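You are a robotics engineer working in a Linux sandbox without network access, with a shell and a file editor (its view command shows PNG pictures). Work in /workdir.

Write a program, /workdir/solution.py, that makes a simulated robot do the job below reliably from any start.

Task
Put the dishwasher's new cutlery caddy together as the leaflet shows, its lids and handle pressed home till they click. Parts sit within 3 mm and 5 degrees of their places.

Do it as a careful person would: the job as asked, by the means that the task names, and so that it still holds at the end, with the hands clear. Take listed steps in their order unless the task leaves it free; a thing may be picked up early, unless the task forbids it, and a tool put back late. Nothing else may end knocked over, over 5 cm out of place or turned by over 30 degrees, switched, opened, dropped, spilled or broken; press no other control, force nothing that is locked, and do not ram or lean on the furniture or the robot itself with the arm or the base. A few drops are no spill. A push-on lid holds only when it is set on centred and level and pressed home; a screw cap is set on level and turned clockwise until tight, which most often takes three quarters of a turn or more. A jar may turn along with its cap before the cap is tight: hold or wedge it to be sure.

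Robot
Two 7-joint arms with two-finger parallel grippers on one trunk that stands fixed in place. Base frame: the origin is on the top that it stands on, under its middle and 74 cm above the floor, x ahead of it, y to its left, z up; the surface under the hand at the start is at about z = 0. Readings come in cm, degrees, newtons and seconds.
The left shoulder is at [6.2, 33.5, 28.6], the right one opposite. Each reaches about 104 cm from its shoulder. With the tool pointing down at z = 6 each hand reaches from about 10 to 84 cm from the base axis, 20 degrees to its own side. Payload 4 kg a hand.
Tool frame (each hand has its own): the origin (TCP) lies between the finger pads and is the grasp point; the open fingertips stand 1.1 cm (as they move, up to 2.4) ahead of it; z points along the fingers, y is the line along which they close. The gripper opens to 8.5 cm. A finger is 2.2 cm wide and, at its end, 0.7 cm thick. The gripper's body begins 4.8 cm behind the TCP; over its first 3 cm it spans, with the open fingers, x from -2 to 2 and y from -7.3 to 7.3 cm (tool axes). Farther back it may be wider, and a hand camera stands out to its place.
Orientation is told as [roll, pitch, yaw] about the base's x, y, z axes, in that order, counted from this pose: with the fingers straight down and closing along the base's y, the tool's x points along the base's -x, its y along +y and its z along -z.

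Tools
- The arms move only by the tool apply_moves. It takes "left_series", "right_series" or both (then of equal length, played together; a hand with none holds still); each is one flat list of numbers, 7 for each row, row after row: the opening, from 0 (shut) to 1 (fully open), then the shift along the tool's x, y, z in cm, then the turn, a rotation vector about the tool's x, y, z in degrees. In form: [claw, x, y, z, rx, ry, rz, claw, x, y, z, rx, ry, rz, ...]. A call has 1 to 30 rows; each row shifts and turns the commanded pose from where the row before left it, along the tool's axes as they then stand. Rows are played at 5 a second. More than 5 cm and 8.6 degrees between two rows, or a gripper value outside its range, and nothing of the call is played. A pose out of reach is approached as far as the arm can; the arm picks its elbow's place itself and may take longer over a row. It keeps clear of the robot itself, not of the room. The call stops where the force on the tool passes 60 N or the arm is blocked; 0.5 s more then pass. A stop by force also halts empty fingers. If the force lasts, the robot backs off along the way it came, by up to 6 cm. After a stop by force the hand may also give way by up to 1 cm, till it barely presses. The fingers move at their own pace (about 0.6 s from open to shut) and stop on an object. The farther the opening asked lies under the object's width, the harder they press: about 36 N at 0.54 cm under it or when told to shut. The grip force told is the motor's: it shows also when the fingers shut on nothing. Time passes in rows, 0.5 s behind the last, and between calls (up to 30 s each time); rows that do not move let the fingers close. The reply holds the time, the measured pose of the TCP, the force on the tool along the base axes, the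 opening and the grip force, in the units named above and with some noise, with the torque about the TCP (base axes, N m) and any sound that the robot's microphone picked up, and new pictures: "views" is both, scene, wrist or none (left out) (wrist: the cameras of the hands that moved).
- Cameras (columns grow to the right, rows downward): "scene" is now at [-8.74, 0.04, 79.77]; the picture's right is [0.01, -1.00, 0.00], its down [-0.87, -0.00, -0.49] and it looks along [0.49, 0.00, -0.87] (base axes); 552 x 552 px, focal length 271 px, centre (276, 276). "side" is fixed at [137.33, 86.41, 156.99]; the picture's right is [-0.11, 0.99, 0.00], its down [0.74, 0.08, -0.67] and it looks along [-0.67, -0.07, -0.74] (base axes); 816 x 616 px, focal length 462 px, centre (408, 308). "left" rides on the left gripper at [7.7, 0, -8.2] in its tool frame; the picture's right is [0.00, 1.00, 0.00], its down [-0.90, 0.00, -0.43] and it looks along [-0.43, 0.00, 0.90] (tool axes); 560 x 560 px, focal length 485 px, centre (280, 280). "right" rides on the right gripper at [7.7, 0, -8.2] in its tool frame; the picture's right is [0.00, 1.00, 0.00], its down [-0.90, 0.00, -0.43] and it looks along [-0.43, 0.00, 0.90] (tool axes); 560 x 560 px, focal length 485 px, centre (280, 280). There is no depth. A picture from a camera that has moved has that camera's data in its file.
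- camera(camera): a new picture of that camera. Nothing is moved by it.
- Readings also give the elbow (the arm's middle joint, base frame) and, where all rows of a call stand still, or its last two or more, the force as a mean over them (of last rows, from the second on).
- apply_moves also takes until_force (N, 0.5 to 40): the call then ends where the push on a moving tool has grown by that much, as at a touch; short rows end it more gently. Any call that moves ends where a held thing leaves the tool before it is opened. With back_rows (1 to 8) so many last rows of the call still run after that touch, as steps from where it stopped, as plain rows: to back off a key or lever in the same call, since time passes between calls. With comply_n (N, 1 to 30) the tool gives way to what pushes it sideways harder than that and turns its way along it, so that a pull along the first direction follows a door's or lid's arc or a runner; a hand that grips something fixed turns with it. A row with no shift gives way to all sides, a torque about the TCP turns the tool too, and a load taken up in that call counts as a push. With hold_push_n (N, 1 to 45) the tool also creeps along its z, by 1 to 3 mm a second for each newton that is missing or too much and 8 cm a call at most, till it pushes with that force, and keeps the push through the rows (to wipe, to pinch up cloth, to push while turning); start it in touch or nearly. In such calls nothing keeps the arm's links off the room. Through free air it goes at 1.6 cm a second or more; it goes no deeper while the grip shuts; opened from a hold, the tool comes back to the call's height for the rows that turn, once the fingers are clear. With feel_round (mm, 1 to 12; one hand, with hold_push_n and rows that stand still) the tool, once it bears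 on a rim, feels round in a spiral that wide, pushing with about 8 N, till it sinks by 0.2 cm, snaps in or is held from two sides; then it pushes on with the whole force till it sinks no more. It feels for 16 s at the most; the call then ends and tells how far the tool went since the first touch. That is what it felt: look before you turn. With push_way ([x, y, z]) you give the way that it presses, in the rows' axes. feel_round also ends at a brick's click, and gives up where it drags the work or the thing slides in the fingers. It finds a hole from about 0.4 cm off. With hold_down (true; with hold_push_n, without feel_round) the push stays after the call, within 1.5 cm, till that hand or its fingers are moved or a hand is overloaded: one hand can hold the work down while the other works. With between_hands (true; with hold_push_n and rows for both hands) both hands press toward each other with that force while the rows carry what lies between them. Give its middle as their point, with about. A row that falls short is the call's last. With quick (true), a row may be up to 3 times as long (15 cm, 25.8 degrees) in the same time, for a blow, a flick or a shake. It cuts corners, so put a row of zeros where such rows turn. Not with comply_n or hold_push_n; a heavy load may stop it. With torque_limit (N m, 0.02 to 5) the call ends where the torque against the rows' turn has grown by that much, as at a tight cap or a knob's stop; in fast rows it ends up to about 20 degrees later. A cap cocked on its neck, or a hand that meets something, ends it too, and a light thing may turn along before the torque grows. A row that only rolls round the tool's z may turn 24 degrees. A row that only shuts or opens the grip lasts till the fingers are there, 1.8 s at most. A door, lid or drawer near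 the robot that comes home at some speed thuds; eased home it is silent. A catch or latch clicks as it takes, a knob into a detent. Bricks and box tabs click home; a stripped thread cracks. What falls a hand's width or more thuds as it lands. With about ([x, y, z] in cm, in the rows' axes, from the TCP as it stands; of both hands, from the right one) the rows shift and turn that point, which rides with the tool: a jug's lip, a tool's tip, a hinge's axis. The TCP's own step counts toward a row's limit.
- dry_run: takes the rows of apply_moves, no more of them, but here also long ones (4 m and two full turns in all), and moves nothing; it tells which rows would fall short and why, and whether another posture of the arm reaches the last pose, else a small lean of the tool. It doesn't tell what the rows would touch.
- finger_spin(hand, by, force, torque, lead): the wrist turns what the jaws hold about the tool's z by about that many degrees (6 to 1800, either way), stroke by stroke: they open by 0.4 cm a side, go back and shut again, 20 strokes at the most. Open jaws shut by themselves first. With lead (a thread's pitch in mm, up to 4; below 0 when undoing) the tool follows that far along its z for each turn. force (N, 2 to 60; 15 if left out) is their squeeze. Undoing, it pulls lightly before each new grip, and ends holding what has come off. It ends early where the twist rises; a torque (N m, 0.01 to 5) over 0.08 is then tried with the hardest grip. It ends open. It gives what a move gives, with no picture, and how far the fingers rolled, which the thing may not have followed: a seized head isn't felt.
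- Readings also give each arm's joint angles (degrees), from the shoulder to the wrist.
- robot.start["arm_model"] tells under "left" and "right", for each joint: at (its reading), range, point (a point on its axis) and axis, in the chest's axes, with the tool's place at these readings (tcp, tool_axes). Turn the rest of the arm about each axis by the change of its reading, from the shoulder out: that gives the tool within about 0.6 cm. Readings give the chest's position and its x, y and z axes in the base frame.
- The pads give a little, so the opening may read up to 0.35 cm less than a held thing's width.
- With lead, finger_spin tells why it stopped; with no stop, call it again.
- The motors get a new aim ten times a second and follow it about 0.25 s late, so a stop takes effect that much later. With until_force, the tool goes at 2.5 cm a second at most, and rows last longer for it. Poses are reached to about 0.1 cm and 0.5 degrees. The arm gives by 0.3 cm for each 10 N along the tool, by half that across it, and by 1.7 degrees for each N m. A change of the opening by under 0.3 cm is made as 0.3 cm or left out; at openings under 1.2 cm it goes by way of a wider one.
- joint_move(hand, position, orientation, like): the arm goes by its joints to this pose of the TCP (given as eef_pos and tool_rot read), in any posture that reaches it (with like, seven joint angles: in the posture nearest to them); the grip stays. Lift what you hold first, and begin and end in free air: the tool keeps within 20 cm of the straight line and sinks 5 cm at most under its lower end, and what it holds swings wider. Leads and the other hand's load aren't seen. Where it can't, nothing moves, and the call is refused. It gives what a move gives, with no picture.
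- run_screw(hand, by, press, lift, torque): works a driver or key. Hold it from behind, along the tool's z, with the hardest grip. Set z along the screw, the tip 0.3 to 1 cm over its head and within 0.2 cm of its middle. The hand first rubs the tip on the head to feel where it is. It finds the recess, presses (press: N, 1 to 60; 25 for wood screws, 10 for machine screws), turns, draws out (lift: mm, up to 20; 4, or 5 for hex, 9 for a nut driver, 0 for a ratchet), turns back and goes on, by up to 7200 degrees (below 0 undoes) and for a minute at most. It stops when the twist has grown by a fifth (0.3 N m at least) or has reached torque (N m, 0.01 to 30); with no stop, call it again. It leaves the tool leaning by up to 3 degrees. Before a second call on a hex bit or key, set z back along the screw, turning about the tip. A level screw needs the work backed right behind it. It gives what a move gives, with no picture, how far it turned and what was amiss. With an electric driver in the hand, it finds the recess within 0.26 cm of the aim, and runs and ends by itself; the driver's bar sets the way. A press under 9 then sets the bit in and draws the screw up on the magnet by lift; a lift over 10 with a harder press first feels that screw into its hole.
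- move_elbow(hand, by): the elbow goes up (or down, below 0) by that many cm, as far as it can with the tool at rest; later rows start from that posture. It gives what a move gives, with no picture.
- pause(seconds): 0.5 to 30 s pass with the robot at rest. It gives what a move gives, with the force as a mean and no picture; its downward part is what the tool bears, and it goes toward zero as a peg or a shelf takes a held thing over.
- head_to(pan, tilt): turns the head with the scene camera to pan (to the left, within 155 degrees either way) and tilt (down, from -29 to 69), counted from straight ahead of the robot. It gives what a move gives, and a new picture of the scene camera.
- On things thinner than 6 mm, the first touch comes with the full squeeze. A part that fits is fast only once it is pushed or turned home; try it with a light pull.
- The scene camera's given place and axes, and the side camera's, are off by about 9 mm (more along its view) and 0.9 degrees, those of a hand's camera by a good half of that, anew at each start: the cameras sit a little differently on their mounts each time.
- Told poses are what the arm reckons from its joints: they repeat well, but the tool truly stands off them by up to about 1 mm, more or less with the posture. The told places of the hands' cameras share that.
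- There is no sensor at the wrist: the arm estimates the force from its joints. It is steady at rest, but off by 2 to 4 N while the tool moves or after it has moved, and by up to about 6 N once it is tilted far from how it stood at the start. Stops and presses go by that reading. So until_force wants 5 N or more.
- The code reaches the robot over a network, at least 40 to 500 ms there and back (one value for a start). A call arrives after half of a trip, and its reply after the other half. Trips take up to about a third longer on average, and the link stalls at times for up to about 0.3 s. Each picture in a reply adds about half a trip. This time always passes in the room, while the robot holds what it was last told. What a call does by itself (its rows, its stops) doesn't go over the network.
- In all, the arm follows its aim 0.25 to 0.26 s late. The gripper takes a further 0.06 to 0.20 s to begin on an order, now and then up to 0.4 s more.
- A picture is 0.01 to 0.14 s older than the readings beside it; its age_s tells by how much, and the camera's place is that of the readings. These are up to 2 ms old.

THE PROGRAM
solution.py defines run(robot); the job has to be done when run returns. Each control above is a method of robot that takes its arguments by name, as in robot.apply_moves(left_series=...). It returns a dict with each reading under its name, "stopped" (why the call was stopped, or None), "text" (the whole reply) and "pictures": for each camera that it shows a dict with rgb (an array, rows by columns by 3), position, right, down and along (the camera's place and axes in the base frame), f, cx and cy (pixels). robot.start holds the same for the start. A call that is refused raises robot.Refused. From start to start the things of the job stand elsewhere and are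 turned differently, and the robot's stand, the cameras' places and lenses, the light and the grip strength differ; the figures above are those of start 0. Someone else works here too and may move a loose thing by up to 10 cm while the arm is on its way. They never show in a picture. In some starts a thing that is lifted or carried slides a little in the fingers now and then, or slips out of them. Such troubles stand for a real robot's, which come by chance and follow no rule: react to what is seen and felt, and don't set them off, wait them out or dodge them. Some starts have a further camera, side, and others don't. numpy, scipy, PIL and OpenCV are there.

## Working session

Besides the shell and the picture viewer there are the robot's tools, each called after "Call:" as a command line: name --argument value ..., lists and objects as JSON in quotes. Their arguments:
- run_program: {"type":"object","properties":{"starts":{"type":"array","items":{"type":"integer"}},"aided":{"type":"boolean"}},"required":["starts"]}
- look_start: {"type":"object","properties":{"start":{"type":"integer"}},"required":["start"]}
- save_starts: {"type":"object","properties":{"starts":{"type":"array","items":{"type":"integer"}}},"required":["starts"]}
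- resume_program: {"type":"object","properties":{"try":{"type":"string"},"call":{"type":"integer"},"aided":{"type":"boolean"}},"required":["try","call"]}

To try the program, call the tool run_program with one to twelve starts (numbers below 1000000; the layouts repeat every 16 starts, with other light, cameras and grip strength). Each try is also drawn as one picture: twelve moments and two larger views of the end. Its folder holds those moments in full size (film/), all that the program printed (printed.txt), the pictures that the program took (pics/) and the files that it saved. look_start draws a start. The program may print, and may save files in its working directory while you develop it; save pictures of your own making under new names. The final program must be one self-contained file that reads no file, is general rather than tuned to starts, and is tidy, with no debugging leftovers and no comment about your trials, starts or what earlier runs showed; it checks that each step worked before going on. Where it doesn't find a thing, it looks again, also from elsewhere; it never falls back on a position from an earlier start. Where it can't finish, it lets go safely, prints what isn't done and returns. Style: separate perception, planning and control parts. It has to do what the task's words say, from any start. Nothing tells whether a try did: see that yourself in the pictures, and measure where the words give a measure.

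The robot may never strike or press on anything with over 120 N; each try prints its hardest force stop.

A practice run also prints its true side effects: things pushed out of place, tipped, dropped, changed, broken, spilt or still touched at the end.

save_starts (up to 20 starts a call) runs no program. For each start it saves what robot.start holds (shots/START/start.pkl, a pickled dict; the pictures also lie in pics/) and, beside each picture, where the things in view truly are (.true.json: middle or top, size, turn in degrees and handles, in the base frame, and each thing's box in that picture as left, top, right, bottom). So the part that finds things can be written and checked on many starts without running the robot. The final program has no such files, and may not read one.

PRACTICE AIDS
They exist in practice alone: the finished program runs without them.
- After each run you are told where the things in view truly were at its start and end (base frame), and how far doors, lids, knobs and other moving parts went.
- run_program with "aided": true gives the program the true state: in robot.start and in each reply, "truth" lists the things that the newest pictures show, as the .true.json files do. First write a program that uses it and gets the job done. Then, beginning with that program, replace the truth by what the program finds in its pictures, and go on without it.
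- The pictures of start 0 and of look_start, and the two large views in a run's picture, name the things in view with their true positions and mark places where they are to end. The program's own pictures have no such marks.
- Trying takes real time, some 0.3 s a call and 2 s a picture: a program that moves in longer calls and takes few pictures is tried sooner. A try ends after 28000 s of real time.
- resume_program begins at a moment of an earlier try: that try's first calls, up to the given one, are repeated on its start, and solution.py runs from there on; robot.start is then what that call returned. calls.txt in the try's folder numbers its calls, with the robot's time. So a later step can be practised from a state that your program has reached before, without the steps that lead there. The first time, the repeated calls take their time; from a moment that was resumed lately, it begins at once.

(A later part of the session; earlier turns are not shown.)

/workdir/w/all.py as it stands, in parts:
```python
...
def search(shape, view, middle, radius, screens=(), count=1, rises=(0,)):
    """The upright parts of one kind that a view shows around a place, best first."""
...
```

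```bash
cd /workdir; cat w/z_trace.py w/z_dev.py w/st.py w/sub.py w/seg.sh w/pv.py
```

```text
import sys as _sys
def _wrap(owner,name,after,before=None):
    f=getattr(owner,name) if owner else globals()[name]
    def g(*a,**k):
        if before: before(*a,**k)
        r=f(*a,**k)
        if after: after(r,*a,**k)
        return r
    setattr(owner,name,g) if owner else globals().__setitem__(name,g)
def _nm(h): return h.load.shape.name if h.load else None
def _tr(name,p):
    t=true_of(name,p); return f'true {t["centre"]} yaw {t["yaw"]} tilt {t["tilt"]}' if t else 'true ?'
def _mid(shape,pose):
    c=corners_of(shape.solids); return place(pose,(c.min(0)+c.max(0))/2)
def _ps(shape,pose): m=_mid(shape,pose); return f'mid{fmt(m)} h{heading(pose):.0f} t{tilt(pose):.0f} | '+_tr(shape.name,m)
def _gs(g): return f'grasp{fmt(g.pose[:3,3],1)} z{fmt(g.pose[:3,2],1)} w{g.width:.1f} d{g.depth:.1f} sk{g.skew} {"FINAL" if g.final else ""}'
def _fit(r,shape,views,guess,*a,**k):
    c=_sys._getframe(2).f_code.co_name
    if c not in ('refine','<listcomp>','<genexpr>','best','<lambda>','fits'): print(f'      #{REC.n} fit[{c}] {shape.name} {r.support:.2f}/{r.points} d{fmt(vec(inverse(guess)@r.pose))} at{fmt(r.pose[:3,3])}')
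_wrap(None,'fit_pose',_fit)
def _ref(r,shape,view,rough,*a,**k):
    if _sys._getframe(2).f_code.co_name not in ('search','<listcomp>') or r.support>.68: print(f'      #{REC.n} refine {shape.name} {r.support:.2f}/{r.points} at{fmt(r.pose[:3,3])} h{heading(r.pose):.1f} t{tilt(r.pose):.1f}')
_wrap(None,'refine',_ref)
_wrap(None,'locate',lambda r,s,v,p,*a: print(f'   >> #{REC.n} locate[{_sys._getframe(3).f_code.co_name}] of {len(p)} '+(f'{r.support:.2f}/{r.points} {_ps(s,r.pose)}' if r else 'none')))
_wrap(None,'held_lid',lambda r,s,v,e,*c: print(f'      #{REC.n} held {s.name} {r.support:.2f}/{r.points} d{fmt(vec(inverse(e)@r.pose))}'))
_wrap(None,'calibrate_camera',lambda r,*a: print('   mount',fmt(vec(r[0])),'shell',fmt(vec(r[1])),'misfit %.2f'%r[2],len(a[0])))
_wrap(Hand,'push',lambda r,h,d,force=6,*a,**k: show(h,f'push({fmt(d)},{force:g}) {"HIT" if r else "free"}',_nm(h)))
_wrap(Hand,'lift',lambda r,h,d,**k: d>2 and show(h,f'lift({d:.1f})',_nm(h)))
_wrap(Hand,'untwist',lambda r,h: print('   untwist',h.side,h.joints))
_wrap(Hand,'set_opening',lambda r,h,d: show(h,f'opening({d:.1f})',_nm(h)))
_wrap(Hand,'centre',lambda r,h,g,p: show(h,f'centre err{fmt((place(h.pose,p)-place(g,p))[:2])} rot{fmt(turn_between(g,h.pose),1)}',_nm(h)))
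_wrap(Fitter,'hover',lambda r,s,h,*a: (show(h,'hover',_nm(h)),print('      grip',fmt(vec(h.load.pose@frame(turn=(180,0,0)))),h.joints,'goal',fmt(r[:3,3]))))
_wrap(Arms,'ease',lambda r,s,h: r and show(h,'>> eased'))
_wrap(Fitter,'tamp',lambda r,*a: r or print('   >> not flush'))
_wrap(Picker,'take',lambda r,s,h,p,g,v: (not p.upright) and print(f'   >> #{REC.n} taken o={h.opening} {_ps(p.shape,p.pose)}'),lambda s,h,p,g,v: print(f'   {"  " if p.upright else ">>"} #{REC.n} take {h.side} {_gs(g)} at{fmt((p.pose@g.entry)[:3,3],0)} dir{fmt((p.pose@g.entry)[:3,2],1)}'))
_wrap(Picker,'check_grip',lambda r,s,h: print('   >> grip checked',_gs(h.grasp)))
_wrap(Scout,'hunt',lambda r,s,l: print('   >> hunted #',REC.n,'upright' if r.upright else 'fallen',_ps(r.shape,r.pose)))
_wrap(Scout,'survey',lambda r,s,*a: print('   survey #',REC.n,[(p.shape.name[:3],fmt(p.pose[:3,3],0)) for p in s.bench.loose]))
_pp=lambda p:p and (p.shape.name,p.pose,p.upright)
def _state(s,*a):
    _pickle.dump(dict(call=REC.n+globals().get('CALL0',0),mounts=[h.mount for h in s.arms.hands],claws=[h.claw for h in s.arms.hands],aims=[h.aim for h in s.arms.hands],loads=[(_pp(h.load),h.grasp and {k:v for k,v in h.grasp.__dict__.items() if k not in('entry','approach')}) for h in s.arms.hands],out=[h.side for h in s.arms.out],shell=s.bench.shell.pose,back=s.bench.back,clutter=s.bench.clutter[::2].repeat(2,0).astype('f2'),leaflet=s.bench.leaflet and (s.bench.leaflet.pose,s.bench.leaflet.half),fixtures=[(b.pose,b.half) for b in s.bench.fixtures],loose=[_pp(p) for p in s.bench.loose],fitted=[_pp(p) for p in s.bench.fitted],astray=_pp(s.astray),home=s.home),open(f'state{REC.n}.pkl','wb'))
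_wrap(Assembly,'step',None,lambda s,shape,seat: print('==',shape.name,fmt(seat[:3,3]),'#',REC.n,'t',REC.last.get('t'),'real',round(_time.time()-_T0)))
_T0=_time.time()
_wrap(Assembly,'step',None,lambda s,*a: REC.seen.__setitem__('step',REC.n))
_wrap(Assembly,'work',None,lambda s,*a:(_state(s),print('   -- work #',REC.n)))
_wrap(Assembly,'review',None,lambda s,*a:(_state(s),print('   -- review #',REC.n)))
_wrap(Assembly,'finish',None,lambda s:print('== FINISH',len(s.bench.fitted),'of',len(STEPS)))
def restore(robot,state):
    st=_pickle.loads(state); a=Assembly(robot); S={s.name:s for s in LOOKS}; P=lambda p:p and Part(S[p[0]],*p[1:])
    for h,m,c,aim,(l,g) in zip(a.arms.hands,st['mounts'],st['claws'],st['aims'],st['loads']): h.mount=m; h.claw=c; h.aim=aim; h.load=P(l); h.grasp=g and Grasp(**g)
    a.arms.out=[h for h in a.arms.hands if h.side in st['out']]
    a.bench.note_shell(st['shell']); a.bench.clutter=st.get('clutter',a.bench.clutter); a.bench.back=st['back']; a.bench.leaflet=st.get('leaflet') and Box(*st['leaflet']); a.bench.fixtures=[Box(*b) for b in st['fixtures']]
    a.bench.loose=[P(p) for p in st['loose']]; a.bench.fitted=[P(p) for p in st['fitted']]; a.astray=P(st['astray']); a.home=st['home']
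    if a.astray: a.astray=next((p for p in a.bench.loose if distance(p.pose,a.astray.pose)<1e-6),a.astray)
    globals()['CALL0']=st['call']
    return a
def carry_on(a,steps=1,review=True):
    for i in range(steps):
        if len(a.bench.fitted)==len(STEPS): break
        shape,seat=STEPS[len(a.bench.fitted)]
        if i: a.step(shape,seat); continue
        again=lambda: a.review(shape,seat) or a.work(shape,seat)
        print('==',shape.name,fmt(seat[:3,3]),'# 0 t 0')
        a.persist(again if review else lambda:a.work(shape,seat),again); a.bench.fitted.append(Part(shape,seat))
    a.finish()


# ================= development only =================
import pickle as _pickle, time as _time
np.set_printoptions(precision=2, suppress=True, linewidth=200)
def vec(T): return np.r_[T[:3,3],Rotation.from_matrix(T[:3,:3]).as_rotvec(degrees=True)]
def fmt(v,n=2): return '['+' '.join(f'{x:.{n}f}' for x in np.ravel(v))+']'
class Recorder:
    def __init__(s, robot):
        s._r=robot; s.start=robot.start; s.Refused=robot.Refused; s.log=[]; s.n=0; s.last=robot.start; s._keep('start',{},robot.start); s.truth=robot.start.get('truth')
        s.seen={}
    def _keep(s,name,kw,r):
        q=dict(r); q['pictures']={c:{k:v for k,v in p.items() if k!='rgb'} for c,p in (r.get('pictures') or {}).items()}
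        s.log.append((name,kw,q))
    def __getattr__(s,name):
        f=getattr(s._r,name)
        def call(**kw):
            s.n+=1
            if s.n-s.seen.get('step',0)>330: raise SystemExit('too long')
            try: r=f(**kw)
            except s.Refused as e:
                s.log.append((name,kw,{'refused':str(e)})); print('   !! refused',s.n,name,e); raise
            s._keep(name,kw,r); s.last=r
            if r.get('truth'): s.truth=r['truth']
            extra={k:v for k,v in r.items() if not k.startswith(('left_','right_','chest','head','pict','stopped')) and k not in('t','text','truth') and 'joints allow' not in k}
            if name=='dry_run' and any('fall short' in k for k in r):
                v=[str(v)[:110] for k,v in r.items() if 'fall short' in k][0]
                if s.n-s.seen.get('dry',-9)>3: print('   ?? dry',s.n,list(kw)[0][0],len(list(kw.values())[0])//7,v)
                s.seen['dry']=s.n
            if name!='dry_run' and (extra or (r.get('stopped') and 'as much as was asked' not in r['stopped'])): print('   !!',s.n,r.get('t'),r.get('stopped'),extra)
            return r
        return call
    def save(s): _pickle.dump(s.log,open('log.pkl','wb'))
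REC=None
def true_of(name,p):
    c=[t for t in (REC.truth or []) if name.split()[0] in t['name'] and name.split()[-1] in t['name']]
    return min(c,key=lambda t:np.linalg.norm(np.array(t['centre'][:2])-p[:2])) if c else None
def show(h,tag,name=None):
    s=f'   #{REC.n} t={REC.last.get("t")} {tag} {h.side[0]} {fmt(h.pose[:3,3])} rot{REC.last.get(h.side+"_tool_rot")} F{REC.last.get(h.side+"_force")} o={h.opening}'
    t=name and true_of(name,h.pose[:3,3])
    if t: s+=f' | true {t["centre"]} yaw {t["yaw"]} tilt {t["tilt"]} rel {fmt(place(inverse(h.pose),t["centre"]))}'
    print(s)
if 'run' in globals(): _run=run
def run(robot):
    global REC
    import sys, traceback
    REC=Recorder(robot); t0=_time.time(); out=sys.stdout; sys.stdout=open('trace.txt','w',buffering=1)
    try: (experiment if 'experiment' in globals() else _run)(REC)
    except BaseException as e: traceback.print_exc(file=sys.stdout); print('EXC',repr(e),file=out)
    finally: sys.stdout=out; REC.save(); print('calls',REC.n,'real',round(_time.time()-t0),'cpu',round(_time.process_time()))
exec(open('/workdir/w/dev.py').read())
class FH:
    def __init__(s,side,start):
        s.side=side; m=start['arm_model'][side]; s.shoulder=np.add(start['chest position'],m['point'][1])
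def state(run,call=None):
    d=glob.glob(f'/workdir/runs/{run}*')[0]; L=load(run)
    fs=sorted(glob.glob(d+'/state*.pkl'),key=lambda f:int(f.split('state')[-1][:-4]))
    st=pickle.load(open(fs[-1] if call is None else d+f'/state{call}.pkl','rb'))
    hands=[FH(s,L[0][2]) for s in('left','right')]; b=Bench([h.shoulder for h in hands]); S={s.name:s for s in LOOKS}; P=lambda p:p and Part(S[p[0]],*p[1:])
    for h,(l,g) in zip(hands,st['loads']): h.load=P(l); h.grasp=g and Grasp(**g)
    b.note_shell(st['shell']); b.clutter=st.get('clutter',b.clutter); b.back=st['back']; b.leaflet=st.get('leaflet') and Box(*st['leaflet']); b.fixtures=[Box(*x) for x in st['fixtures']]; b.loose=[P(p) for p in st['loose']]; b.fitted=[P(p) for p in st['fitted']]
    st['astray']=P(st['astray']); st['M']=dict(zip(('left','right'),st['mounts']))
    return L,hands,b,st
def sightcase(run,last,shape,range_,statecall,n=5):
    """the stereo set that ends at this call"""
    L,hands,b,st=state(run,statecall); ks=[k for k in range(last+1) if L[k][2].get('pictures')][-n:]
    V=[mkview(L[k][2],mount=st['M']) for k in ks]; h=[c for c in L[ks[0]][2]['pictures']][0]; o='left' if h=='right' else 'right'
    T=toolpose(L[ks[0]][2],o); scr=[x.grown(.1) for x in b.boxes()]+[x.grown(.15).moved(T) for x in hand_boxes(L[ks[0]][2][o+'_opening'])]
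    P0=surface_points(V,range_); return V,P0,tinted(shape,V[0],b.unexplained(P0,scr)),scr,T,hands,b,L
def why(hands,b,part,seat):
    import collections; n=collections.Counter(); obstacles,floor=b.obstacles(without=part),ground(min(BOARD_TOP,part.lowest()+.1)); best=[]
    for g in FINAL_GRASPS[part.shape]+([] if part.upright else catches(part.shape)):
        tool=part.stance()@g.entry
        if tool[2,2]>=-.5: n['steep']+=1; continue
        if min(grasp_cost(h,g,tool,seat,[]) for h in hands)==np.inf: n['strain']+=1; continue
        bx=hand_boxes(g.opening)
        if clearance([tool],bx,[floor])<=-.25: n['floor']+=1; continue
        c=clearance([shifted(tool,z=z) for z in range(0,15,2)] if part.upright else part.pose@np.array(g.approach),bx,obstacles); best.append((c,g))
        n['ok' if c>.25 else 'obst']+=1
    print(dict(n))
    for c,g in sorted(best,key=lambda e:-e[0])[:6]: print('  %.2f'%c,fmt(g.pose[:3,3],1),fmt(g.pose[:3,2],1),'w%.1f d%.1f sk%d'%(g.width,g.depth,g.skew),'cost %.1f'%g.cost,leads_on(part.shape,g))
def sub(f,a,b,n=1):
    f='/workdir/src/'+f if '/' not in f else f
    s=open(f).read(); assert a in s,(f,a); open(f,'w').write(s.replace(a,b) if n==0 else s.replace(a,b,n))
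def cut(f,a,b,new):
    f='/workdir/src/'+f if '/' not in f else f
    s=open(f).read(); i=s.index(a); j=s.index(b,i) if b else len(s); open(f,'w').write(s[:i]+new+s[j:])
A,B,C,P,K,S,J='a_geometry.py','b_models.py','c_perception.py','e_planning.py','f_control.py','g_scout.py','h_job.py'
#!/bin/sh
# seg.sh RUN FROM TO [width]: trace lines between two call numbers, compact
python3 - "$@" <<'P'
import sys,re,glob
run,a,b=sys.argv[1],int(sys.argv[2]),int(sys.argv[3]); W=int(sys.argv[4]) if len(sys.argv)>4 else 170; n=0
for l in open(glob.glob(f'/workdir/runs/{run}*')[0]+'/trace.txt'):
    m=re.search(r'(?:# ?|!! )(\d+)',l); n=int(m.group(1)) if m else n
    if a<=n<=b:
        l=re.sub(r' +',' ',l.strip()); l=re.sub(r't=\S+ ','',l); l=l.replace('-0.00','0').replace('0.00','0').replace('cross divider','cross').replace('long divider','long').replace(', ',' ').replace('; the commanded pose is now the measured one','')
        print(l[:W])
P
# pv.py RUN k1 k2 ... : the pictures of these calls
exec(open('/workdir/w/st.py').read())
L=load(sys.argv[1]); ims=[]; S=int(os.environ.get('S',300))
for k in map(int,sys.argv[2:]):
    while not L[k][2].get('pictures'): k-=1
    ims.append(draw(mkview(L[k][2]),[],size=S,label=str(k)))
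sheet(ims,min(4,len(ims)))
```

```bash
cd /workdir; w/seg.sh 037_start53 185 315 200 | awk 'NR<45 || NR>60'; cat w/dev.py | head -40
```

```text
#185 opening(2.0) l [41.13 39.28 8.00] rot[0.0 -6.2 -179.8] F[0.1 -0.2 0.4] o=2.04
Trouble: the blue lid has moved
-- review # 186
#187 lift(10.8) l [41.14 39.33 26.03] rot[0.0 -6.1 -179.8] F[0.7 0.1 -1.2] o=2.04
#189 refine shell 0.97/397 at[35.98 5.00 10.33] h0.1 t0.0
#189 fit[seated] blue lid 0.26/113 d[0.12 -0.04 0.01 0 0 0.05] at[38.99 7.91 10.63]
#191 refine blue lid 0.99/226 at[35.29 31.19 1.58] h-5.5 t0.2
#191 refine blue lid 0.69/202 at[38.62 46.86 2.38] h2.0 t11.0
>> hunted # 191 upright mid[35.29 31.19 1.93] h-5 t0 | true [35.3 31.3 2.0] yaw -95.0 tilt 0
-- work # 191
#193 refine blue lid 0.97/229 at[35.26 31.26 1.61] h-5.5 t0.1
#193 take left grasp[0.2 0.0 2.7] z[-0.1 -0.0 -1.0] w0.5 d1.3 sk0.0 FINAL at[35 31 4] dir[-0.1 0.0 -1.0]
#194 fit[take] blue lid 0.93/425 d[0.02 0.01 0.03 0.06 -0.19 0.01] at[35.27 31.27 1.64]
#194 fit[take] blue lid 0.94/196 d[0 0 0.01 0 0 0] at[35.27 31.27 1.65]
#196 push([0 0 -2.30],8) free l [35.46 31.03 4.21] rot[0.2 -5.9 174.7] F[0.9 -0.1 1.7] o=2.01
#197 centre err[-0.05 0] rot[-0.2 -0.1 -0.2] l [35.41 31.26 4.23] rot[0.2 -5.9 174.7] F[0.8 -0.4 -0.3] o=2.01
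#198 opening(0.0) l [35.41 31.26 4.25] rot[0.2 -5.8 174.7] F[0.7 0.1 0.1] o=0.48
#199 lift(4.0) l [35.49 31.25 8.26] rot[0.2 -5.8 174.7] F[2.0 0.0 0.2] o=0.48 | true [35.3 31.3 6.0] yaw -95.0 tilt 0 rel [0.04 -0.04 2.27]
#201 held blue lid 0.87/71 d[0.01 -0.01 0.03 -0.04 0 0.06]
#201 fit[hover] shell 0.91/117 d[-0.01 -0.01 -0.04 0 -0.01 -0.02] at[35.97 4.99 10.29]
#201 hover l [39.04 7.82 16.65] rot[0.2 -6.1 -179.8] F[0.8 0.2 -0.8] o=0.48 | true [38.9 7.8 14.4] yaw -90.0 tilt 0 rel [0.10 0.01 2.25]
grip [0.14 0.01 2.58 -0.05 6.00 -0.06] [25.8 27.5 -12.3 99.6 2.2 58.3 -38.5] goal [39.00 7.96 13.17]
#203 push([0 0 -2.69],6) free l [39.08 7.86 14.07] rot[0.1 -6.0 -179.8] F[1.0 1.7 1.7] o=0.48 | true [38.9 7.9 11.3] yaw -90.0 tilt 1 rel [0.11 -0.05 2.77]
#204 centre err[-0.01 -0.04] rot[-0.2 -0.0 -0.2] l [38.99 7.93 13.95] rot[0.1 -6.0 -179.8] F[2.9 0.7 -0.8] o=0.48 | true [38.9 7.9 11.2] yaw -90.0 tilt 1 rel [0.20 0.02 2.74]
#205 push([0 0 -1.48],6) HIT l [39.00 7.93 13.78] rot[0.1 -6.0 -179.8] F[1.4 0.7 1.0] o=0.48 | true [38.9 7.9 11.0] yaw -90.0 tilt 1 rel [0.19 0.02 2.78]
#207 push([0 0 -1.46],6) HIT l [38.75 8.09 13.78] rot[0.1 -6.0 -179.8] F[2.4 -0.8 1.5] o=0.48 | true [38.6 8.1 11.0] yaw -90.0 tilt 1 rel [0.14 -0.02 2.78]
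#209 push([0 0 -1.46],6) HIT l [38.95 7.90 13.76] rot[-0.4 -6.1 179.7] F[0.4 0.3 1.5] o=0.48 | true [38.8 7.9 11.0] yaw -90.0 tilt 1 rel [0.14 0.02 2.76]
#211 push([0 0 -1.44],6) HIT l [38.94 8.18 13.78] rot[0.2 -6.0 -179.8] F[1.4 0.1 1.7] o=0.48 | true [38.8 8.2 11.0] yaw -90.0 tilt 1 rel [0.15 -0.03 2.78]
#213 push([0 0 -1.46],6) HIT l [38.97 8.09 13.76] rot[0.2 -6.0 -179.8] F[0.5 0.5 1.2] o=0.48 | true [38.8 8.1 11.0] yaw -90.0 tilt 1 rel [0.12 -0.02 2.76]
#215 push([0 0 -1.44],6) HIT l [38.74 7.84 13.78] rot[-0.4 -6.0 179.7] F[2.2 0.6 1.4] o=0.48 | true [38.6 7.9 11.0] yaw -90.0 tilt 1 rel [0.15 -0.04 2.78]
#217 push([0 0 -1.46],6) HIT l [38.78 8.29 13.76] rot[0.2 -6.1 -179.8] F[1.2 0.2 1.8] o=0.48 | true [38.7 8.3 11.0] yaw -90.0 tilt 1 rel [0.21 -0.02 2.75]
#219 push([0 0 -1.44],6) HIT l [39.03 7.97 14.10] rot[-0.2 -5.9 -179.9] F[1.3 3.3 2.2] o=0.48 | true [38.9 8.0 11.3] yaw -90.0 tilt 1 rel [0.16 -0.02 2.80]
#221 push([0 0 -1.78],6) HIT l [39.00 8.12 13.77] rot[-0.1 -5.9 -180.0] F[1.9 0.3 1.5] o=0.48 | true [38.9 8.1 11.0] yaw -90.0 tilt 1 rel [0.19 0.02 2.77]
#223 push([0 0 -1.45],6) HIT l [38.69 8.01 13.77] rot[-0.1 -5.9 -180.0] F[1.4 1.5 2.1] o=0.48 | true [38.6 8.0 11.0] yaw -90.0 tilt 1 rel [0.20 0.01 2.76]
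#225 push([0 0 -1.45],6) HIT l [38.90 7.86 13.77] rot[-0.1 -5.9 -180.0] F[-0.4 1.1 2.4] o=0.48 | true [38.8 7.9 11.0] yaw -90.0 tilt 1 rel [0.19 -0.04 2.77]
#227 push([0 0 -1.45],6) HIT l [38.89 8.28 13.77] rot[0.0 -6.4 -180.0] F[0.9 -0.2 1.0] o=0.48 | true [38.7 8.3 11.0] yaw -90.0 tilt 1 rel [0.12 -0.02 2.77]
#229 push([0 0 -1.45],6) HIT l [39.10 8.09 13.78] rot[-0.1 -5.9 -180.0] F[-0.1 -0.1 0.3] o=0.48 | true [39.0 8.1 11.0] yaw -90.0 tilt 1 rel [0.19 -0.01 2.78]
#231 push([0 0 -1.46],6) HIT l [38.77 7.91 13.77] rot[-0.1 -5.9 -180.0] F[1.7 0.8 -0.7] o=0.48 | true [38.6 7.9 11.0] yaw -90.0 tilt 1 rel [0.12 0.01 2.77]
#233 push([0 0 -1.45],6) HIT l [38.63 8.24 13.77] rot[0.2 -6.2 -179.9] F[0.9 1.2 -0.4] o=0.48 | true [38.5 8.3 11.0] yaw -90.0 tilt 1 rel [0.17 -0.07 2.77]
#235 push([0 0 -1.45],6) HIT l [38.76 7.80 13.77] rot[0.1 -5.7 -179.9] F[0.6 1.1 -0.6] o=0.48 | true [38.6 7.8 11.0] yaw -90.0 tilt 0 rel [0.12 -0.01 2.77]
#237 push([0 0 -1.45],6) HIT l [38.80 8.27 13.79] rot[-0.3 -6.2 -179.8] F[1.8 0.1 0.8] o=0.48 | true [38.7 8.3 11.0] yaw -90.0 tilt 1 rel [0.20 -0.02 2.78]
#239 push([0 0 -1.47],6) HIT l [39.01 7.80 13.78] rot[0.1 -6.2 179.6] F[1.3 0.5 1.5] o=0.48 | true [38.9 7.8 11.0] yaw -90.0 tilt 1 rel [0.19 0 2.78]
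#241 push([0 0 -1.46],6) HIT l [38.98 8.34 13.77] rot[0.2 -5.6 -179.8] F[0.9 -0.9 0.8] o=0.48 | true [38.9 8.4 11.0] yaw -90.0 tilt 0 rel [0.19 -0.07 2.76]
#243 push([0 0 -1.45],6) HIT l [39.17 7.99 13.79] rot[-0.3 -6.2 -179.8] F[0.9 1.5 1.9] o=0.48 | true [39.0 8.0 11.0] yaw -90.0 tilt 1 rel [0.13 0 2.79]
#277 push([0 0 -1.85],6) HIT l [39.20 8.12 14.18] rot[0.0 -6.1 -180.0] F[0.2 -0.2 2.2] o=0.48 | true [39.1 8.1 11.5] yaw -90.0 tilt 0 rel [0.19 0.02 2.68]
#279 push([0 0 -1.86],6) HIT l [38.57 7.84 14.14] rot[0.1 -6.1 180.0] F[0.6 1.5 1.0] o=0.48 | true [38.5 7.9 11.4] yaw -90.0 tilt 0 rel [0.22 -0.06 2.73]
#281 push([0 0 -1.82],6) HIT l [38.56 8.30 14.14] rot[0.1 -6.1 180.0] F[1.1 1.1 1.5] o=0.48 | true [38.4 8.3 11.4] yaw -90.0 tilt 0 rel [0.13 0 2.74]
#283 push([0 0 -1.82],6) HIT l [38.65 7.71 14.17] rot[-0.3 -5.8 180.0] F[1.4 0.8 0.3] o=0.48 | true [38.5 7.7 11.4] yaw -90.0 tilt 0 rel [0.13 0.02 2.77]
#285 push([0 0 -1.85],6) HIT l [38.71 8.42 14.15] rot[-0.3 -5.8 180.0] F[0.6 0.0 1.2] o=0.48 | true [38.6 8.4 11.4] yaw -90.0 tilt 0 rel [0.17 0.03 2.75]
#287 push([0 0 -1.83],6) HIT l [39.05 7.75 14.12] rot[0.3 -6.1 179.9] F[1.4 0.4 2.2] o=0.48 | true [38.9 7.7 11.4] yaw -90.0 tilt 1 rel [0.14 0.04 2.72]
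#289 push([0 0 -1.80],6) HIT l [39.17 8.32 14.17] rot[-0.2 -6.2 180.0] F[1.2 0.1 0.2] o=0.48 | true [39.1 8.4 11.5] yaw -90.0 tilt 0 rel [0.22 -0.07 2.66]
#291 push([0 0 -1.85],6) HIT l [39.24 7.88 14.18] rot[0.2 -5.7 180.0] F[0.6 0.9 0.7] o=0.48 | true [39.1 7.9 11.4] yaw -90.0 tilt 0 rel [0.14 -0.03 2.78]
#293 push([0 0 -1.86],6) HIT l [39.22 8.26 14.18] rot[-0.2 -6.2 -180.0] F[-0.4 0.7 1.2] o=0.48 | true [39.1 8.3 11.5] yaw -90.0 tilt 0 rel [0.17 -0.03 2.68]
#295 push([0 0 -1.86],6) HIT l [38.59 7.73 14.15] rot[-0.2 -6.2 -180.0] F[0.5 0.7 0.8] o=0.48 | true [38.5 7.8 11.4] yaw -90.0 tilt 0 rel [0.21 -0.06 2.74]
#297 push([0 0 -1.83],6) HIT l [38.54 8.40 14.18] rot[0.2 -5.7 -179.5] F[2.7 0.3 -0.1] o=0.48 | true [38.4 8.4 11.4] yaw -89.0 tilt 0 rel [0.14 -0.01 2.78]
#299 push([0 0 -1.86],6) HIT l [39.24 7.76 14.19] rot[-0.2 -6.2 -180.0] F[1.6 0.3 0.8] o=0.48 | true [39.1 7.8 11.5] yaw -90.0 tilt 0 rel [0.15 -0.03 2.69]
#301 push([0 0 -1.87],6) HIT l [39.19 8.37 14.17] rot[0.2 -5.7 179.9] F[1.3 0.1 0.9] o=0.48 | true [39.1 8.4 11.4] yaw -90.0 tilt 0 rel [0.19 -0.04 2.77]
Trouble: the blue lid does not go in
-- review # 301
#302 lift(11.8) l [39.22 8.32 25.96] rot[0.2 -5.6 179.9] F[2.2 0.0 -0.1] o=0.48 | true [39.1 8.3 23.2] yaw -90.0 tilt 0 rel [0.15 0.01 2.76]
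#307 refine shell 0.97/399 at[35.96 5.03 10.31] h0.2 t0.0
import glob,pickle,json,sys,time,os
import numpy as np, cv2
from PIL import Image
np.set_printoptions(precision=3,suppress=True,linewidth=170)
exec(compile(''.join(open(f).read() for f in sorted(glob.glob('/workdir/src/*.py'))),'/workdir/w/all.py','exec')); open('/workdir/w/all.py','w').write(''.join(open(f).read() for f in sorted(glob.glob('/workdir/src/*.py'))))
def toolpose(r,h):
    T=frame(r[h+'_eef_pos']); T[:3,:3]=Rotation.from_euler('xyz',r[h+'_tool_rot'],degrees=True).as_matrix()@np.diag([-1.,1,-1]); return T
def vec(T): return np.r_[T[:3,3],Rotation.from_matrix(T[:3,:3]).as_rotvec(degrees=True)]
def fmt(v,n=2): return '['+' '.join(f'{x:.{n}f}' for x in np.ravel(v))+']'
class Lazy(dict):
    def __missing__(s,k):
        if k=='rgb': return np.array(Image.open(s['file']).convert('RGB'))
        raise KeyError(k)
def load(run):
    """list of (name,kw,reply); pictures get their file"""
    run=glob.glob(f'/workdir/runs/{run}*')[0]; L=pickle.load(open(run+'/log.pkl','rb')); F={}
    for f in sorted(glob.glob(run+'/pics/*.png'),key=lambda f:int(os.path.basename(f).split('_')[0])): F.setdefault(f[:-4].split('_')[-1],[]).append(f)
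    for n,k,r in L[::-1]:
        for c in list(r.get('pictures',{})):
            if F.get(c): r['pictures'][c]=Lazy(r['pictures'][c],file=F[c].pop())
    return L
def mkview(r,h=None,mount=np.eye(4)):
    h=h or [c for c in r['pictures'] if c in('left','right')][0]
    if isinstance(mount,dict): mount=mount[h]
    q=r['pictures'][h]; p=dict(q,rgb=q['rgb']); R=np.column_stack([p['right'],p['down'],p['along']])@CAMERA_IN_TOOL[:3,:3].T
    p['position']=np.array(r[h+'_eef_pos'])+R@CAMERA_IN_TOOL[:3,3]
    T=toolpose(r,h); return View(p,mount,[b.grown(.15).moved(T) for b in finger_boxes(r[h+'_opening'])])
def draw(view,items,screens=(),zoom=None,size=500,label=''):
    im=view.rgb.astype(np.uint8)[...,::-1]
    al=[visible_outline(view,s,p,screens) for s,p in items]
    px=np.vstack([a[1] for a in al]) if al else np.zeros((0,2))
    H=im.shape[0]
    if zoom is None and len(px): lo,hi=px.min(0),px.max(0); c=(lo+hi)/2; w=max((hi-lo).max()*1.15,60)
    elif zoom is None or zoom=='all': c=np.array(im.shape[1::-1])/2; w=im.shape[1]
    else: c=np.array(zoom[:2]); w=zoom[2]
    k=size/w*(-1 if H==560 else 1); M=np.array([[k,0,size/2-k*c[0]],[0,k,size/2-k*c[1]]])
    o=cv2.warpAffine(np.ascontiguousarray(im),M,(size,size),flags=cv2.INTER_CUBIC)
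    for (s,p),(pts,pix,n) in zip(items,al):
        off,cl=find_edges(view,s.colour,pix,n,2.5)
        for q,e,c_ in zip(pix,off,cl):
```

```bash
cd /workdir; w/seg.sh 037_start49 128 215 170 | cut -c1-165 | awk 'NR<22 || NR>42'; echo; w/seg.sh 037_start49 246 268 170
```

```text
#128 push([0 0 -6.97],6) free r [36.24 -5.79 13.12] rot[0.0 -12.0 -179.8] F[-0.5 -1.6 2.2] o=0.4 | true [35.9 -5.8 9.5] yaw -90.0 tilt 0 rel [0.42 0.01 3.61]
#130 opening(2.2) r [36.25 -5.78 13.15] rot[0.0 -12.0 -179.8] F[-0.5 -1.5 2.4] o=2.21
#131 lift(5.0) r [36.21 -5.78 18.16] rot[-0.1 -11.9 -179.8] F[-0.5 -0.1 -0.4] o=2.21
#132 opening(0.0) r [36.21 -5.79 18.12] rot[-0.1 -12.0 -179.8] F[-0.3 0.1 0.3] o=0.0
#133 push([0 0 -7.89],6) HIT r [36.21 -5.78 12.80] rot[0.0 -12.0 -179.8] F[-0.5 -0.2 3.0] o=0.0
#134 lift(6.0) r [36.19 -5.81 18.84] rot[-0.1 -11.9 -179.8] F[0.9 1.5 -0.3] o=0.0
#136 refine shell 0.97/414 at[36.06 0.23 10.38] h0.2 t0.0
#136 fit[seated] cross 0.79/118 d[0.05 0.03 -0.03 0.02 -0.05 0.01] at[36.13 -5.64 10.30]
== blue lid [2.90 -2.95 0.30] # 136 t 311.3 real 413
-- work # 136
#141 refine blue lid 0.97/229 at[36.86 25.78 1.67] h-7.6 t0.2
#141 take left grasp[0.2 0.0 2.7] z[-0.1 -0.0 -1.0] w0.5 d1.3 sk0.0 FINAL at[37 26 4] dir[-0.1 0.0 -1.0]
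#142 fit[take] blue lid 0.89/426 d[0 0.01 0.03 -0.06 -0.30 0] at[36.86 25.79 1.70]
#142 fit[take] blue lid 0.95/197 d[-0.01 0.01 0.01 0 0 0] at[36.85 25.80 1.71]
#144 push([0 0 -2.30],8) free l [37.07 25.71 4.38] rot[-0.4 -5.8 172.5] F[1.2 0.6 -1.7] o=1.99
#144 centre err[0.03 -0.04] rot[0.3 -0.2 -0.1] l [37.07 25.71 4.38] rot[-0.4 -5.8 172.5] F[1.2 0.6 -1.7] o=1.99
#145 opening(0.0) l [37.10 25.74 4.39] rot[-0.4 -5.2 172.5] F[0.0 0.4 -2.0] o=0.48
#146 lift(4.0) l [37.09 25.75 8.42] rot[-0.4 -5.2 172.5] F[1.5 0.4 -2.2] o=0.48 | true [36.7 25.8 6.0] yaw -98.0 tilt 0 rel [-0.17 0.02 2.45]
#148 held blue lid 0.91/65 d[0.02 -0.01 -0.01 -0.07 0.25 0.02]
#148 fit[hover] shell 0.71/132 d[0.07 0.04 -0.01 -0.01 0 -0.11] at[36.12 0.27 10.37]
#148 hover l [39.24 -2.77 16.83] rot[-0.3 -5.6 -179.7] F[0.6 -1.6 -0.9] o=0.48 | true [38.9 -2.7 14.4] yaw -90.0 tilt 0 rel [-0.10 -0.06 2.45]
#188 push([0 0 -1.38],6) HIT l [39.33 -2.41 13.82] rot[-0.5 -5.6 -180.0] F[0.4 0.9 -0.5] o=0.48 | true [39.0 -2.3 11.4] yaw -90.0 tilt 2 rel [-0.09 -0.09 2.44]
#190 push([0 0 -1.31],6) HIT l [39.48 -2.65 13.90] rot[0.2 -5.4 -180.0] F[0.8 1.2 -1.1] o=0.48 | true [39.1 -2.6 11.5] yaw -90.0 tilt 0 rel [-0.15 -0.06 2.42]
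#192 push([0 0 -1.39],6) HIT l [39.51 -2.47 13.91] rot[-0.3 -5.4 -179.9] F[-0.1 -1.8 1.5] o=0.48 | true [39.2 -2.4 11.5] yaw -90.0 tilt 0 rel [-0.08 -0.06 2.43]
#194 push([0 0 -1.40],6) HIT l [39.08 -2.76 13.87] rot[-0.3 -5.4 -179.9] F[0.0 -1.3 0.5] o=0.48 | true [38.7 -2.7 11.4] yaw -90.0 tilt 0 rel [-0.15 -0.05 2.50]
#196 push([0 0 -1.36],6) HIT l [38.97 -2.35 13.88] rot[0.2 -5.4 -180.0] F[1.0 -0.5 0.6] o=0.48 | true [38.6 -2.3 11.4] yaw -90.0 tilt 0 rel [-0.13 -0.06 2.50]
#198 push([0 0 -1.37],6) HIT l [39.53 -2.76 13.89] rot[0.2 -5.4 -180.0] F[1.2 2.0 0.1] o=0.48 | true [39.2 -2.7 11.5] yaw -90.0 tilt 0 rel [-0.10 -0.07 2.41]
#200 push([0 0 -1.38],6) HIT l [39.47 -2.34 13.87] rot[0.0 -5.1 -179.5] F[0.0 -0.5 1.0] o=0.48 | true [39.1 -2.3 11.4] yaw -90.0 tilt 0 rel [-0.15 -0.04 2.49]
#202 push([0 0 -1.36],6) HIT l [38.97 -2.56 13.85] rot[-0.4 -5.7 179.9] F[1.2 0.1 -2.9] o=0.48 | true [38.6 -2.5 11.4] yaw -90.0 tilt 1 rel [-0.12 -0.04 2.47]
#204 push([0 0 -1.34],6) HIT l [39.27 -2.95 13.43] rot[0.2 -5.2 179.9] F[1.8 -0.9 0.5] o=0.48 | true [38.9 -2.9 11.0] yaw -90.0 tilt 0 rel [-0.15 -0.06 2.45]
!! 205 432.4 stopped in row 12 (left hand): the force on the tool changed by as much as was asked; the commanded pose now lies on the row's line as far along as the 
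#205 push([0 0 -4.00],25) HIT l [39.24 -2.92 13.31] rot[0.4 -5.3 179.9] F[1.8 0.7 0.3] o=0.48 | true [38.9 -2.9 10.9] yaw -90.0 tilt 0 rel [-0.12 -0.04 2.43]
#207 opening(2.0) l [39.24 -2.86 13.32] rot[0.0 -5.3 179.9] F[0.4 0.8 -2.2] o=1.99
#208 lift(5.0) l [39.22 -2.92 18.36] rot[0.1 -5.2 179.9] F[0.4 -1.5 -1.9] o=1.99
#210 refine shell 0.92/414 at[36.21 0.01 10.39] h0.2 t0.0
#210 fit[seated] blue lid 0.93/143 d[0.04 -0.01 -0.15 0.09 0.01 -0.20] at[39.16 -2.94 10.54]
== blue lid [2.90 2.95 0.30] # 210 t 442.0 real 621
-- work # 210
#212 refine blue lid 0.97/229 at[32.15 34.51 1.64] h0.1 t0.2
#212 take left grasp[0.2 0.0 2.7] z[-0.1 -0.0 -1.0] w0.5 d1.3 sk0.0 FINAL at[32 35 4] dir[-0.1 0.0 -1.0]
#213 fit[take] blue lid 0.86/432 d[0.01 0.02 0.05 0.02 -0.34 0.01] at[32.16 34.53 1.69]
#213 fit[take] blue lid 0.94/203 d[-0.01 0.01 0.02 0 0 0] at[32.16 34.54 1.71]
#215 push([0 0 -2.30],8) free l [32.09 34.55 4.56] rot[-0.3 -5.4 -179.5] F[1.1 0.2 -0.8] o=1.95

#246 push([0 0 -2.89],6) free r [32.96 -2.88 14.41] rot[0.1 12.6 -179.8] F[1.4 0.9 -0.2] o=0.48 | true [33.3 -2.9 11.7] yaw 90.0 tilt 1 rel [-0.26 0.02 2.72]
#247 centre err[0.01 -0.01] rot[0.2 0.4 -0.1] r [32.74 -2.86 14.44] rot[0.0 12.6 -179.8] F[-0.1 -1.7 -0.9] o=0.48 | true [33.1 -2.9 11.7] yaw 90.0 tilt 1 rel [-0.25 0.04 
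#248 push([0 0 -1.24],6) HIT r [32.75 -2.82 13.73] rot[0.0 12.7 -179.8] F[0.3 -0.6 1.2] o=0.48 | true [33.1 -2.9 11.0] yaw 90.0 tilt 1 rel [-0.26 0.08 2.74]
!! 249 524.5 stopped in row 9 (right hand): the force on the tool changed by as much as was asked; the commanded pose now lies on the row's line as far along as the tool 
#249 push([0 0 -4.00],25) HIT r [32.70 -2.84 13.62] rot[0.0 12.9 -179.8] F[0.1 -2.0 1.9] o=0.48 | true [33.1 -2.9 10.9] yaw 90.0 tilt 0 rel [-0.22 0.06 2.74]
#251 opening(2.0) r [32.73 -2.84 13.63] rot[0.0 12.4 179.7] F[0.4 -0.2 -0.5] o=1.99
#252 lift(5.0) r [32.81 -2.83 18.61] rot[-0.1 12.4 179.7] F[1.3 -0.3 -0.6] o=1.99
#254 refine shell 0.93/384 at[36.02 0.24 10.39] h0.1 t0.0
#254 fit[seated] blue lid 0.92/143 d[-0.04 -0.02 -0.10 0.08 0.03 0.12] at[33.08 -2.73 10.59]
== blue lid [-2.90 2.95 0.30] # 254 t 530.9 real 730
-- work # 254
#259 refine blue lid 0.96/229 at[40.05 38.55 1.67] h-21.4 t0.2
#259 take left grasp[0.2 0.0 2.7] z[-0.1 -0.0 -1.0] w0.5 d1.3 sk0.0 FINAL at[40 38 4] dir[-0.1 0.0 -1.0]
#260 fit[take] blue lid 0.92/426 d[0 -0.01 0.02 -0.11 -0.20 0.03] at[40.05 38.54 1.69]
#260 fit[take] blue lid 0.94/196 d[-0.01 -0.01 0.01 0 0 0] at[40.04 38.54 1.70]
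#262 push([0 0 -2.30],8) free l [40.20 38.29 4.60] rot[0.3 -6.1 158.3] F[-0.2 -1.9 0.7] o=1.99
#263 centre err[-0.04 -0.01] rot[-0.1 -0.4 0.3] l [40.19 38.47 4.60] rot[0.2 -6.0 158.3] F[0.7 -0.8 -0.1] o=1.99
#264 opening(0.0) l [40.19 38.47 4.59] rot[0.2 -6.0 158.3] F[0.8 -1.0 -0.2] o=0.48
#265 lift(4.0) l [40.18 38.48 8.64] rot[0.3 -6.0 158.4] F[0.3 0.2 0.4] o=0.48 | true [39.9 38.5 6.0] yaw -112.0 tilt 0 rel [0.01 0.07 2.65]
#267 held blue lid 0.91/75 d[0.01 0 0.02 0.02 -0.44 0.07]
#267 fit[hover] shell 0.57/45 d[0.10 0 -0.02 0 0 -0.15] at[36.12 0.24 10.37]
#267 hover l [33.17 3.04 17.37] rot[0.1 -6.9 179.7] F[0.8 -0.5 -1.8] o=0.48 | true [32.9 3.1 14.7] yaw -90.0 tilt 1 rel [0.05 -0.06 2.68]
grip [0.15 0 2.88 0.02 6.81 -0.07] [38.1 25.3 -8.1 101.3 -1.8 58.4 -44.3] goal [33.41 3.19 13.55]
```

```bash
cd /workdir; w/seg.sh 037_start55 296 345 190 | cut -c1-185
```

```text
!! 296 594.8 stopped in row 12 (right hand): the force on the tool changed by as much as was asked; the commanded pose now lies on the row's line as far along as the tool got {'heard': 
#296 push([0 0 -4.00],25) HIT r [33.13 13.82 13.12] rot[0.2 -0.8 -179.8] F[-2.7 0.2 2.2] o=0.48 | true [33.1 13.8 10.9] yaw 90.0 tilt 0 rel [0 0.01 2.22]
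#298 opening(2.0) r [33.18 13.80 13.00] rot[0.2 -1.1 -179.9] F[-1.5 1.4 1.2] o=1.99
#299 lift(5.0) r [33.20 13.80 18.07] rot[0.2 -1.1 -179.9] F[-1.0 1.3 -0.6] o=1.99
#301 refine shell 0.83/326 at[36.02 4.90 10.31] h0.3 t0.0
#301 fit[seated] orange lid 0.97/137 d[-0.02 0.06 -0.13 -0.15 -0.05 -0.06] at[33.06 13.80 10.48]
== handle [0 0 7.70] # 301 t 601.1 real 751
-- work # 301
#303 refine handle 0.61/184 at[45.06 -18.97 11.00] h-89.9 t0.7
#303 take right grasp[-0.0 -0.0 -0.5] z[0.0 0.0 -1.0] w1.6 d2.9 sk0.0 FINAL at[45 -19 10] dir[-0.0 -0.0 -1.0]
#304 fit[take] handle 0.63/292 d[0.15 -0.09 -0.09 2.01 0.10 -0.03] at[44.97 -19.13 10.92]
#304 fit[take] handle 0.88/108 d[0 -0.01 -0.01 0 0 0] at[44.97 -19.13 10.91]
#306 push([0 0 -3.90],8) free r [44.93 -19.17 10.20] rot[-0.3 0.2 -90.0] F[-0.9 0.7 1.2] o=3.96
#306 centre err[-0.05 -0.04] rot[0.3 0.2 0.1] r [44.93 -19.17 10.20] rot[-0.3 0.2 -90.0] F[-0.9 0.7 1.2] o=3.96
#307 opening(0.0) r [44.92 -19.17 10.21] rot[-0.3 0.2 -90.1] F[-0.8 0.9 1.4] o=1.56
#308 lift(4.0) r [44.91 -19.21 14.20] rot[-0.3 0.2 -90.0] F[-0.6 0.7 -1.2] o=1.56 | true [44.9 -21.1 9.9] yaw -90.0 tilt 0 rel [-1.90 0.01 4.29]
#310 fit[hover] shell 0.92/92 d[0.01 0 0 0 0 0.05] at[36.04 4.90 10.31]
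#310 hover r [36.02 4.86 22.68] rot[-0.3 0.2 -90.0] F[0.5 2.3 1.0] o=1.56 | true [36.0 3.0 18.4] yaw -90.0 tilt 0 rel [-1.87 0 4.27]
grip [0.05 0 -0.71 -0.31 0 180] [58.5 27.5 11.2 85.9 -5.9 67.3 43.8] goal [36.04 4.86 17.30]
#312 push([0 0 -1.29],6) free r [36.08 4.76 21.38] rot[-0.3 0.1 -90.0] F[-0.6 2.1 1.3] o=1.56 | true [36.1 2.9 17.1] yaw -90.0 tilt 0 rel [-1.87 0.04 4.28]
#314 centre err[0.02 -0.05] rot[0.3 0.0 0.3] r [36.11 4.81 21.44] rot[-0.3 0.2 -90.0] F[-1.1 2.5 -0.5] o=1.56 | true [36.1 3.0 17.1] yaw -90.0 tilt 0 rel [-1.83 0.01 4.33]
#315 push([0 0 -5.21],6) HIT r [36.05 4.82 19.83] rot[-0.2 0.5 -90.0] F[0.2 1.4 -0.1] o=1.56 | true [36.0 3.0 15.5] yaw -90.0 tilt 1 rel [-1.86 -0.03 4.31]
#317 push([0 0 -3.78],6) HIT r [36.07 5.05 19.87] rot[-0.2 0.1 -89.5] F[-0.3 2.3 0.4] o=1.56 | true [36.1 3.3 15.6] yaw -89.0 tilt 1 rel [-1.76 0.03 4.27]
#319 push([0 0 -3.82],6) HIT r [36.01 4.66 19.77] rot[-0.2 0.4 -89.4] F[-0.5 2.0 0.2] o=1.56 | true [36.0 2.9 15.4] yaw -89.0 tilt 1 rel [-1.79 -0.01 4.36]
#321 push([0 0 -3.72],6) HIT r [36.08 5.24 19.74] rot[0.3 0.4 -89.7] F[-1.4 1.7 1.2] o=1.56 | true [36.1 3.5 15.4] yaw -90.0 tilt 1 rel [-1.77 -0.01 4.33]
#323 push([0 0 -3.69],6) HIT r [36.02 4.48 19.76] rot[0.0 0.2 -89.9] F[-1.6 2.7 0.7] o=1.56 | true [36.0 2.7 15.4] yaw -90.0 tilt 1 rel [-1.80 -0.02 4.35]
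#325 push([0 0 -3.71],6) HIT r [36.07 5.47 19.75] rot[0.1 0.1 -89.8] F[-1.9 1.1 0.7] o=1.56 | true [36.1 3.7 15.4] yaw -90.0 tilt 1 rel [-1.78 0.02 4.35]
#327 push([0 0 -3.70],6) HIT r [35.84 4.83 19.82] rot[0.1 -0.2 -89.7] F[-0.7 2.0 1.1] o=1.56 | true [35.8 3.0 15.5] yaw -90.0 tilt 1 rel [-1.81 -0.06 4.33]
#329 push([0 0 -3.77],6) HIT r [36.16 4.78 19.62] rot[-0.4 0.6 -89.6] F[0.0 1.2 1.2] o=1.56 | true [36.1 3.1 15.3] yaw -89.0 tilt 2 rel [-1.72 -0.04 4.30]
#331 push([0 0 -3.57],6) HIT r [36.09 4.41 19.78] rot[0.1 -0.4 -89.7] F[-1.0 2.2 0.9] o=1.56 | true [36.1 2.6 15.5] yaw -90.0 tilt 1 rel [-1.78 -0.01 4.29]
#333 push([0 0 -3.73],6) HIT r [35.90 5.02 19.53] rot[0.1 0.6 -89.5] F[0.2 1.8 -0.4] o=1.56 | true [35.9 3.3 15.2] yaw -89.0 tilt 2 rel [-1.77 -0.02 4.31]
#335 push([0 0 -3.48],6) HIT r [36.15 5.03 19.54] rot[0.1 0.2 -89.7] F[-1.3 1.3 -0.4] o=1.56 | true [36.1 3.4 15.2] yaw -90.0 tilt 2 rel [-1.64 -0.07 4.33]
#337 push([0 0 -3.49],6) HIT r [35.91 4.70 19.47] rot[0.1 0.3 -89.7] F[-1.3 2.5 0.6] o=1.56 | true [35.9 3.0 15.1] yaw -90.0 tilt 3 rel [-1.72 -0.03 4.36]
#339 push([0 0 -3.42],6) HIT r [36.17 4.63 19.47] rot[-0.4 0.1 -89.6] F[0.7 2.7 -0.8] o=1.56 | true [36.1 3.0 15.1] yaw -89.0 tilt 3 rel [-1.64 -0.05 4.37]
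#341 push([0 0 -3.42],6) HIT r [35.91 5.23 19.37] rot[0.1 0.4 -90.0] F[-1.3 2.4 2.5] o=1.56 | true [35.9 3.6 15.0] yaw -90.0 tilt 3 rel [-1.66 -0.02 4.36]
#343 push([0 0 -3.32],6) HIT r [36.16 5.20 19.43] rot[0.1 0.1 -89.6] F[-0.8 0.6 -0.4] o=1.56 | true [36.1 3.6 15.1] yaw -89.0 tilt 3 rel [-1.61 -0.08 4.33]
#345 push([0 0 -3.38],6) HIT r [35.91 4.62 19.47] rot[0.2 0.0 -89.6] F[-1.7 1.4 -0.1] o=1.56 | true [35.9 2.9 15.1] yaw -89.0 tilt 3 rel [-1.72 -0.04 4.37]
```

```bash
cd /workdir; cat > w/t17.py <<'E'
import re,glob,sys,numpy as np
np.set_printoptions(precision=2,suppress=True)
for d in sorted(glob.glob('/workdir/runs/03[467]_*')):
    T=open(d+'/trace.txt').read().split('\n')
    cal=[np.array(re.search(r'shell \[(.*?)\]',l).group(1).split()[:3],float) for l in T if l.startswith('   mount')]
    if len(cal)<2: continue
    hand=None; obs=[]
    for l in T:
        m=re.search(r'lift\(\S+\) ([lr]) ',l)
        if m: hand=m.group(1)
        m=re.search(r'refine shell (\S+)/\d+ at\[(.*?)\]',l)
        if m and hand: obs.append((hand,np.array(m.group(2).split(),float)))
    ch=[(a[1]-b[1])*(1 if a[0]=='l' else -1) for a,b in zip(obs,obs[1:]) if a[0]!=b[0]]
    print(d[-12:],'cal L-R',cal[0]-cal[1],'later',np.median(ch,0) if ch else None,'resid max',np.abs(np.array(ch)-(cal[0]-cal[1])).max(0) if ch else None,len(ch))
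E
python3 w/t17.py
```

```text
/034_start32 cal L-R [-0.07  0.06 -0.11] later [-0.02  0.12 -0.14] resid max [0.08 0.07 0.03] 2
/034_start33 cal L-R [ 0.04  0.   -0.04] later [ 0.08  0.06 -0.01] resid max [0.1  0.08 0.05] 6
/034_start34 cal L-R [-0.03  0.05 -0.02] later [-0.07  0.13  0.02] resid max [0.04 0.08 0.04] 1
/034_start36 cal L-R [0.04 0.06 0.01] later [0.04 0.1  0.04] resid max [0.05 0.08 0.06] 4
/034_start37 cal L-R [0.02 0.   0.11] later [0.01 0.06 0.05] resid max [0.05 0.1  0.08] 2
/034_start38 cal L-R [-0.05  0.04  0.03] later [-0.05  0.09  0.03] resid max [0.01 0.09 0.03] 2
/034_start39 cal L-R [ 0.02 -0.07 -0.01] later [ 0.08 -0.06  0.  ] resid max [0.14 0.1  0.02] 4
/034_start40 cal L-R [0.08 0.01 0.09] later [0.04 0.04 0.07] resid max [0.14 0.08 0.03] 4
/036_start41 cal L-R [ 0.03 -0.01 -0.06] later [ 0.04  0.02 -0.02] resid max [0.04 0.04 0.07] 2
/036_start42 cal L-R [0.06 0.09 0.03] later [0.05 0.12 0.03] resid max [0.04 0.06 0.03] 6
/036_start43 cal L-R [ 0.07  0.02 -0.1 ] later [ 0.04 -0.   -0.07] resid max [0.06 0.04 0.1 ] 4
/036_start44 cal L-R [-0.02  0.04 -0.07] later [-0.03  0.01 -0.08] resid max [0.02 0.03 0.03] 2
/036_start45 cal L-R [0.01 0.07 0.1 ] later [-0.05  0.    0.08] resid max [0.09 0.07 0.03] 4
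/036_start46 cal L-R [ 0.1   0.   -0.09] later [ 0.1   0.04 -0.08] resid max [0.05 0.09 0.02] 4
/036_start51 cal L-R [ 0.04 -0.03  0.03] later [ 0.05 -0.06  0.03] resid max [0.08 0.16 0.01] 6
/036_start52 cal L-R [-0.04  0.   -0.14] later None resid max None 0
/036_start63 cal L-R [-0.02  0.02  0.06] later [-0.06  0.06  0.08] resid max [0.04 0.05 0.04] 2
/037_start43 cal L-R [ 0.08  0.02 -0.08] later [ 0.12 -0.01 -0.08] resid max [0.38 0.04 0.04] 4
/037_start48 cal L-R [-0.01  0.11  0.01] later [-0.06  0.1  -0.01] resid max [0.06 0.02 0.04] 2
/037_start49 cal L-R [ 0.06 -0.28  0.07] later [ 0.17 -0.18  0.  ] resid max [0.24 0.15 0.09] 4
/037_start50 cal L-R [ 0.   -0.05 -0.05] later [-0.03 -0.12 -0.05] resid max [0.04 0.12 0.01] 2
/037_start52 cal L-R [-0.04  0.   -0.07] later [-0.07  0.05 -0.07] resid max [0.05 0.09 0.04] 4
/037_start53 cal L-R [-0.03 -0.01 -0.02] later [-0.01  0.03  0.  ] resid max [0.03 0.06 0.03] 2
/037_start54 cal L-R [-0.04  0.    0.  ] later [-0.01  0.02  0.  ] resid max [0.05 0.04 0.02] 4
/037_start55 cal L-R [ 0.02 -0.02  0.  ] later [ 0.06  0.01 -0.01] resid max [0.09 0.08 0.02] 4
```

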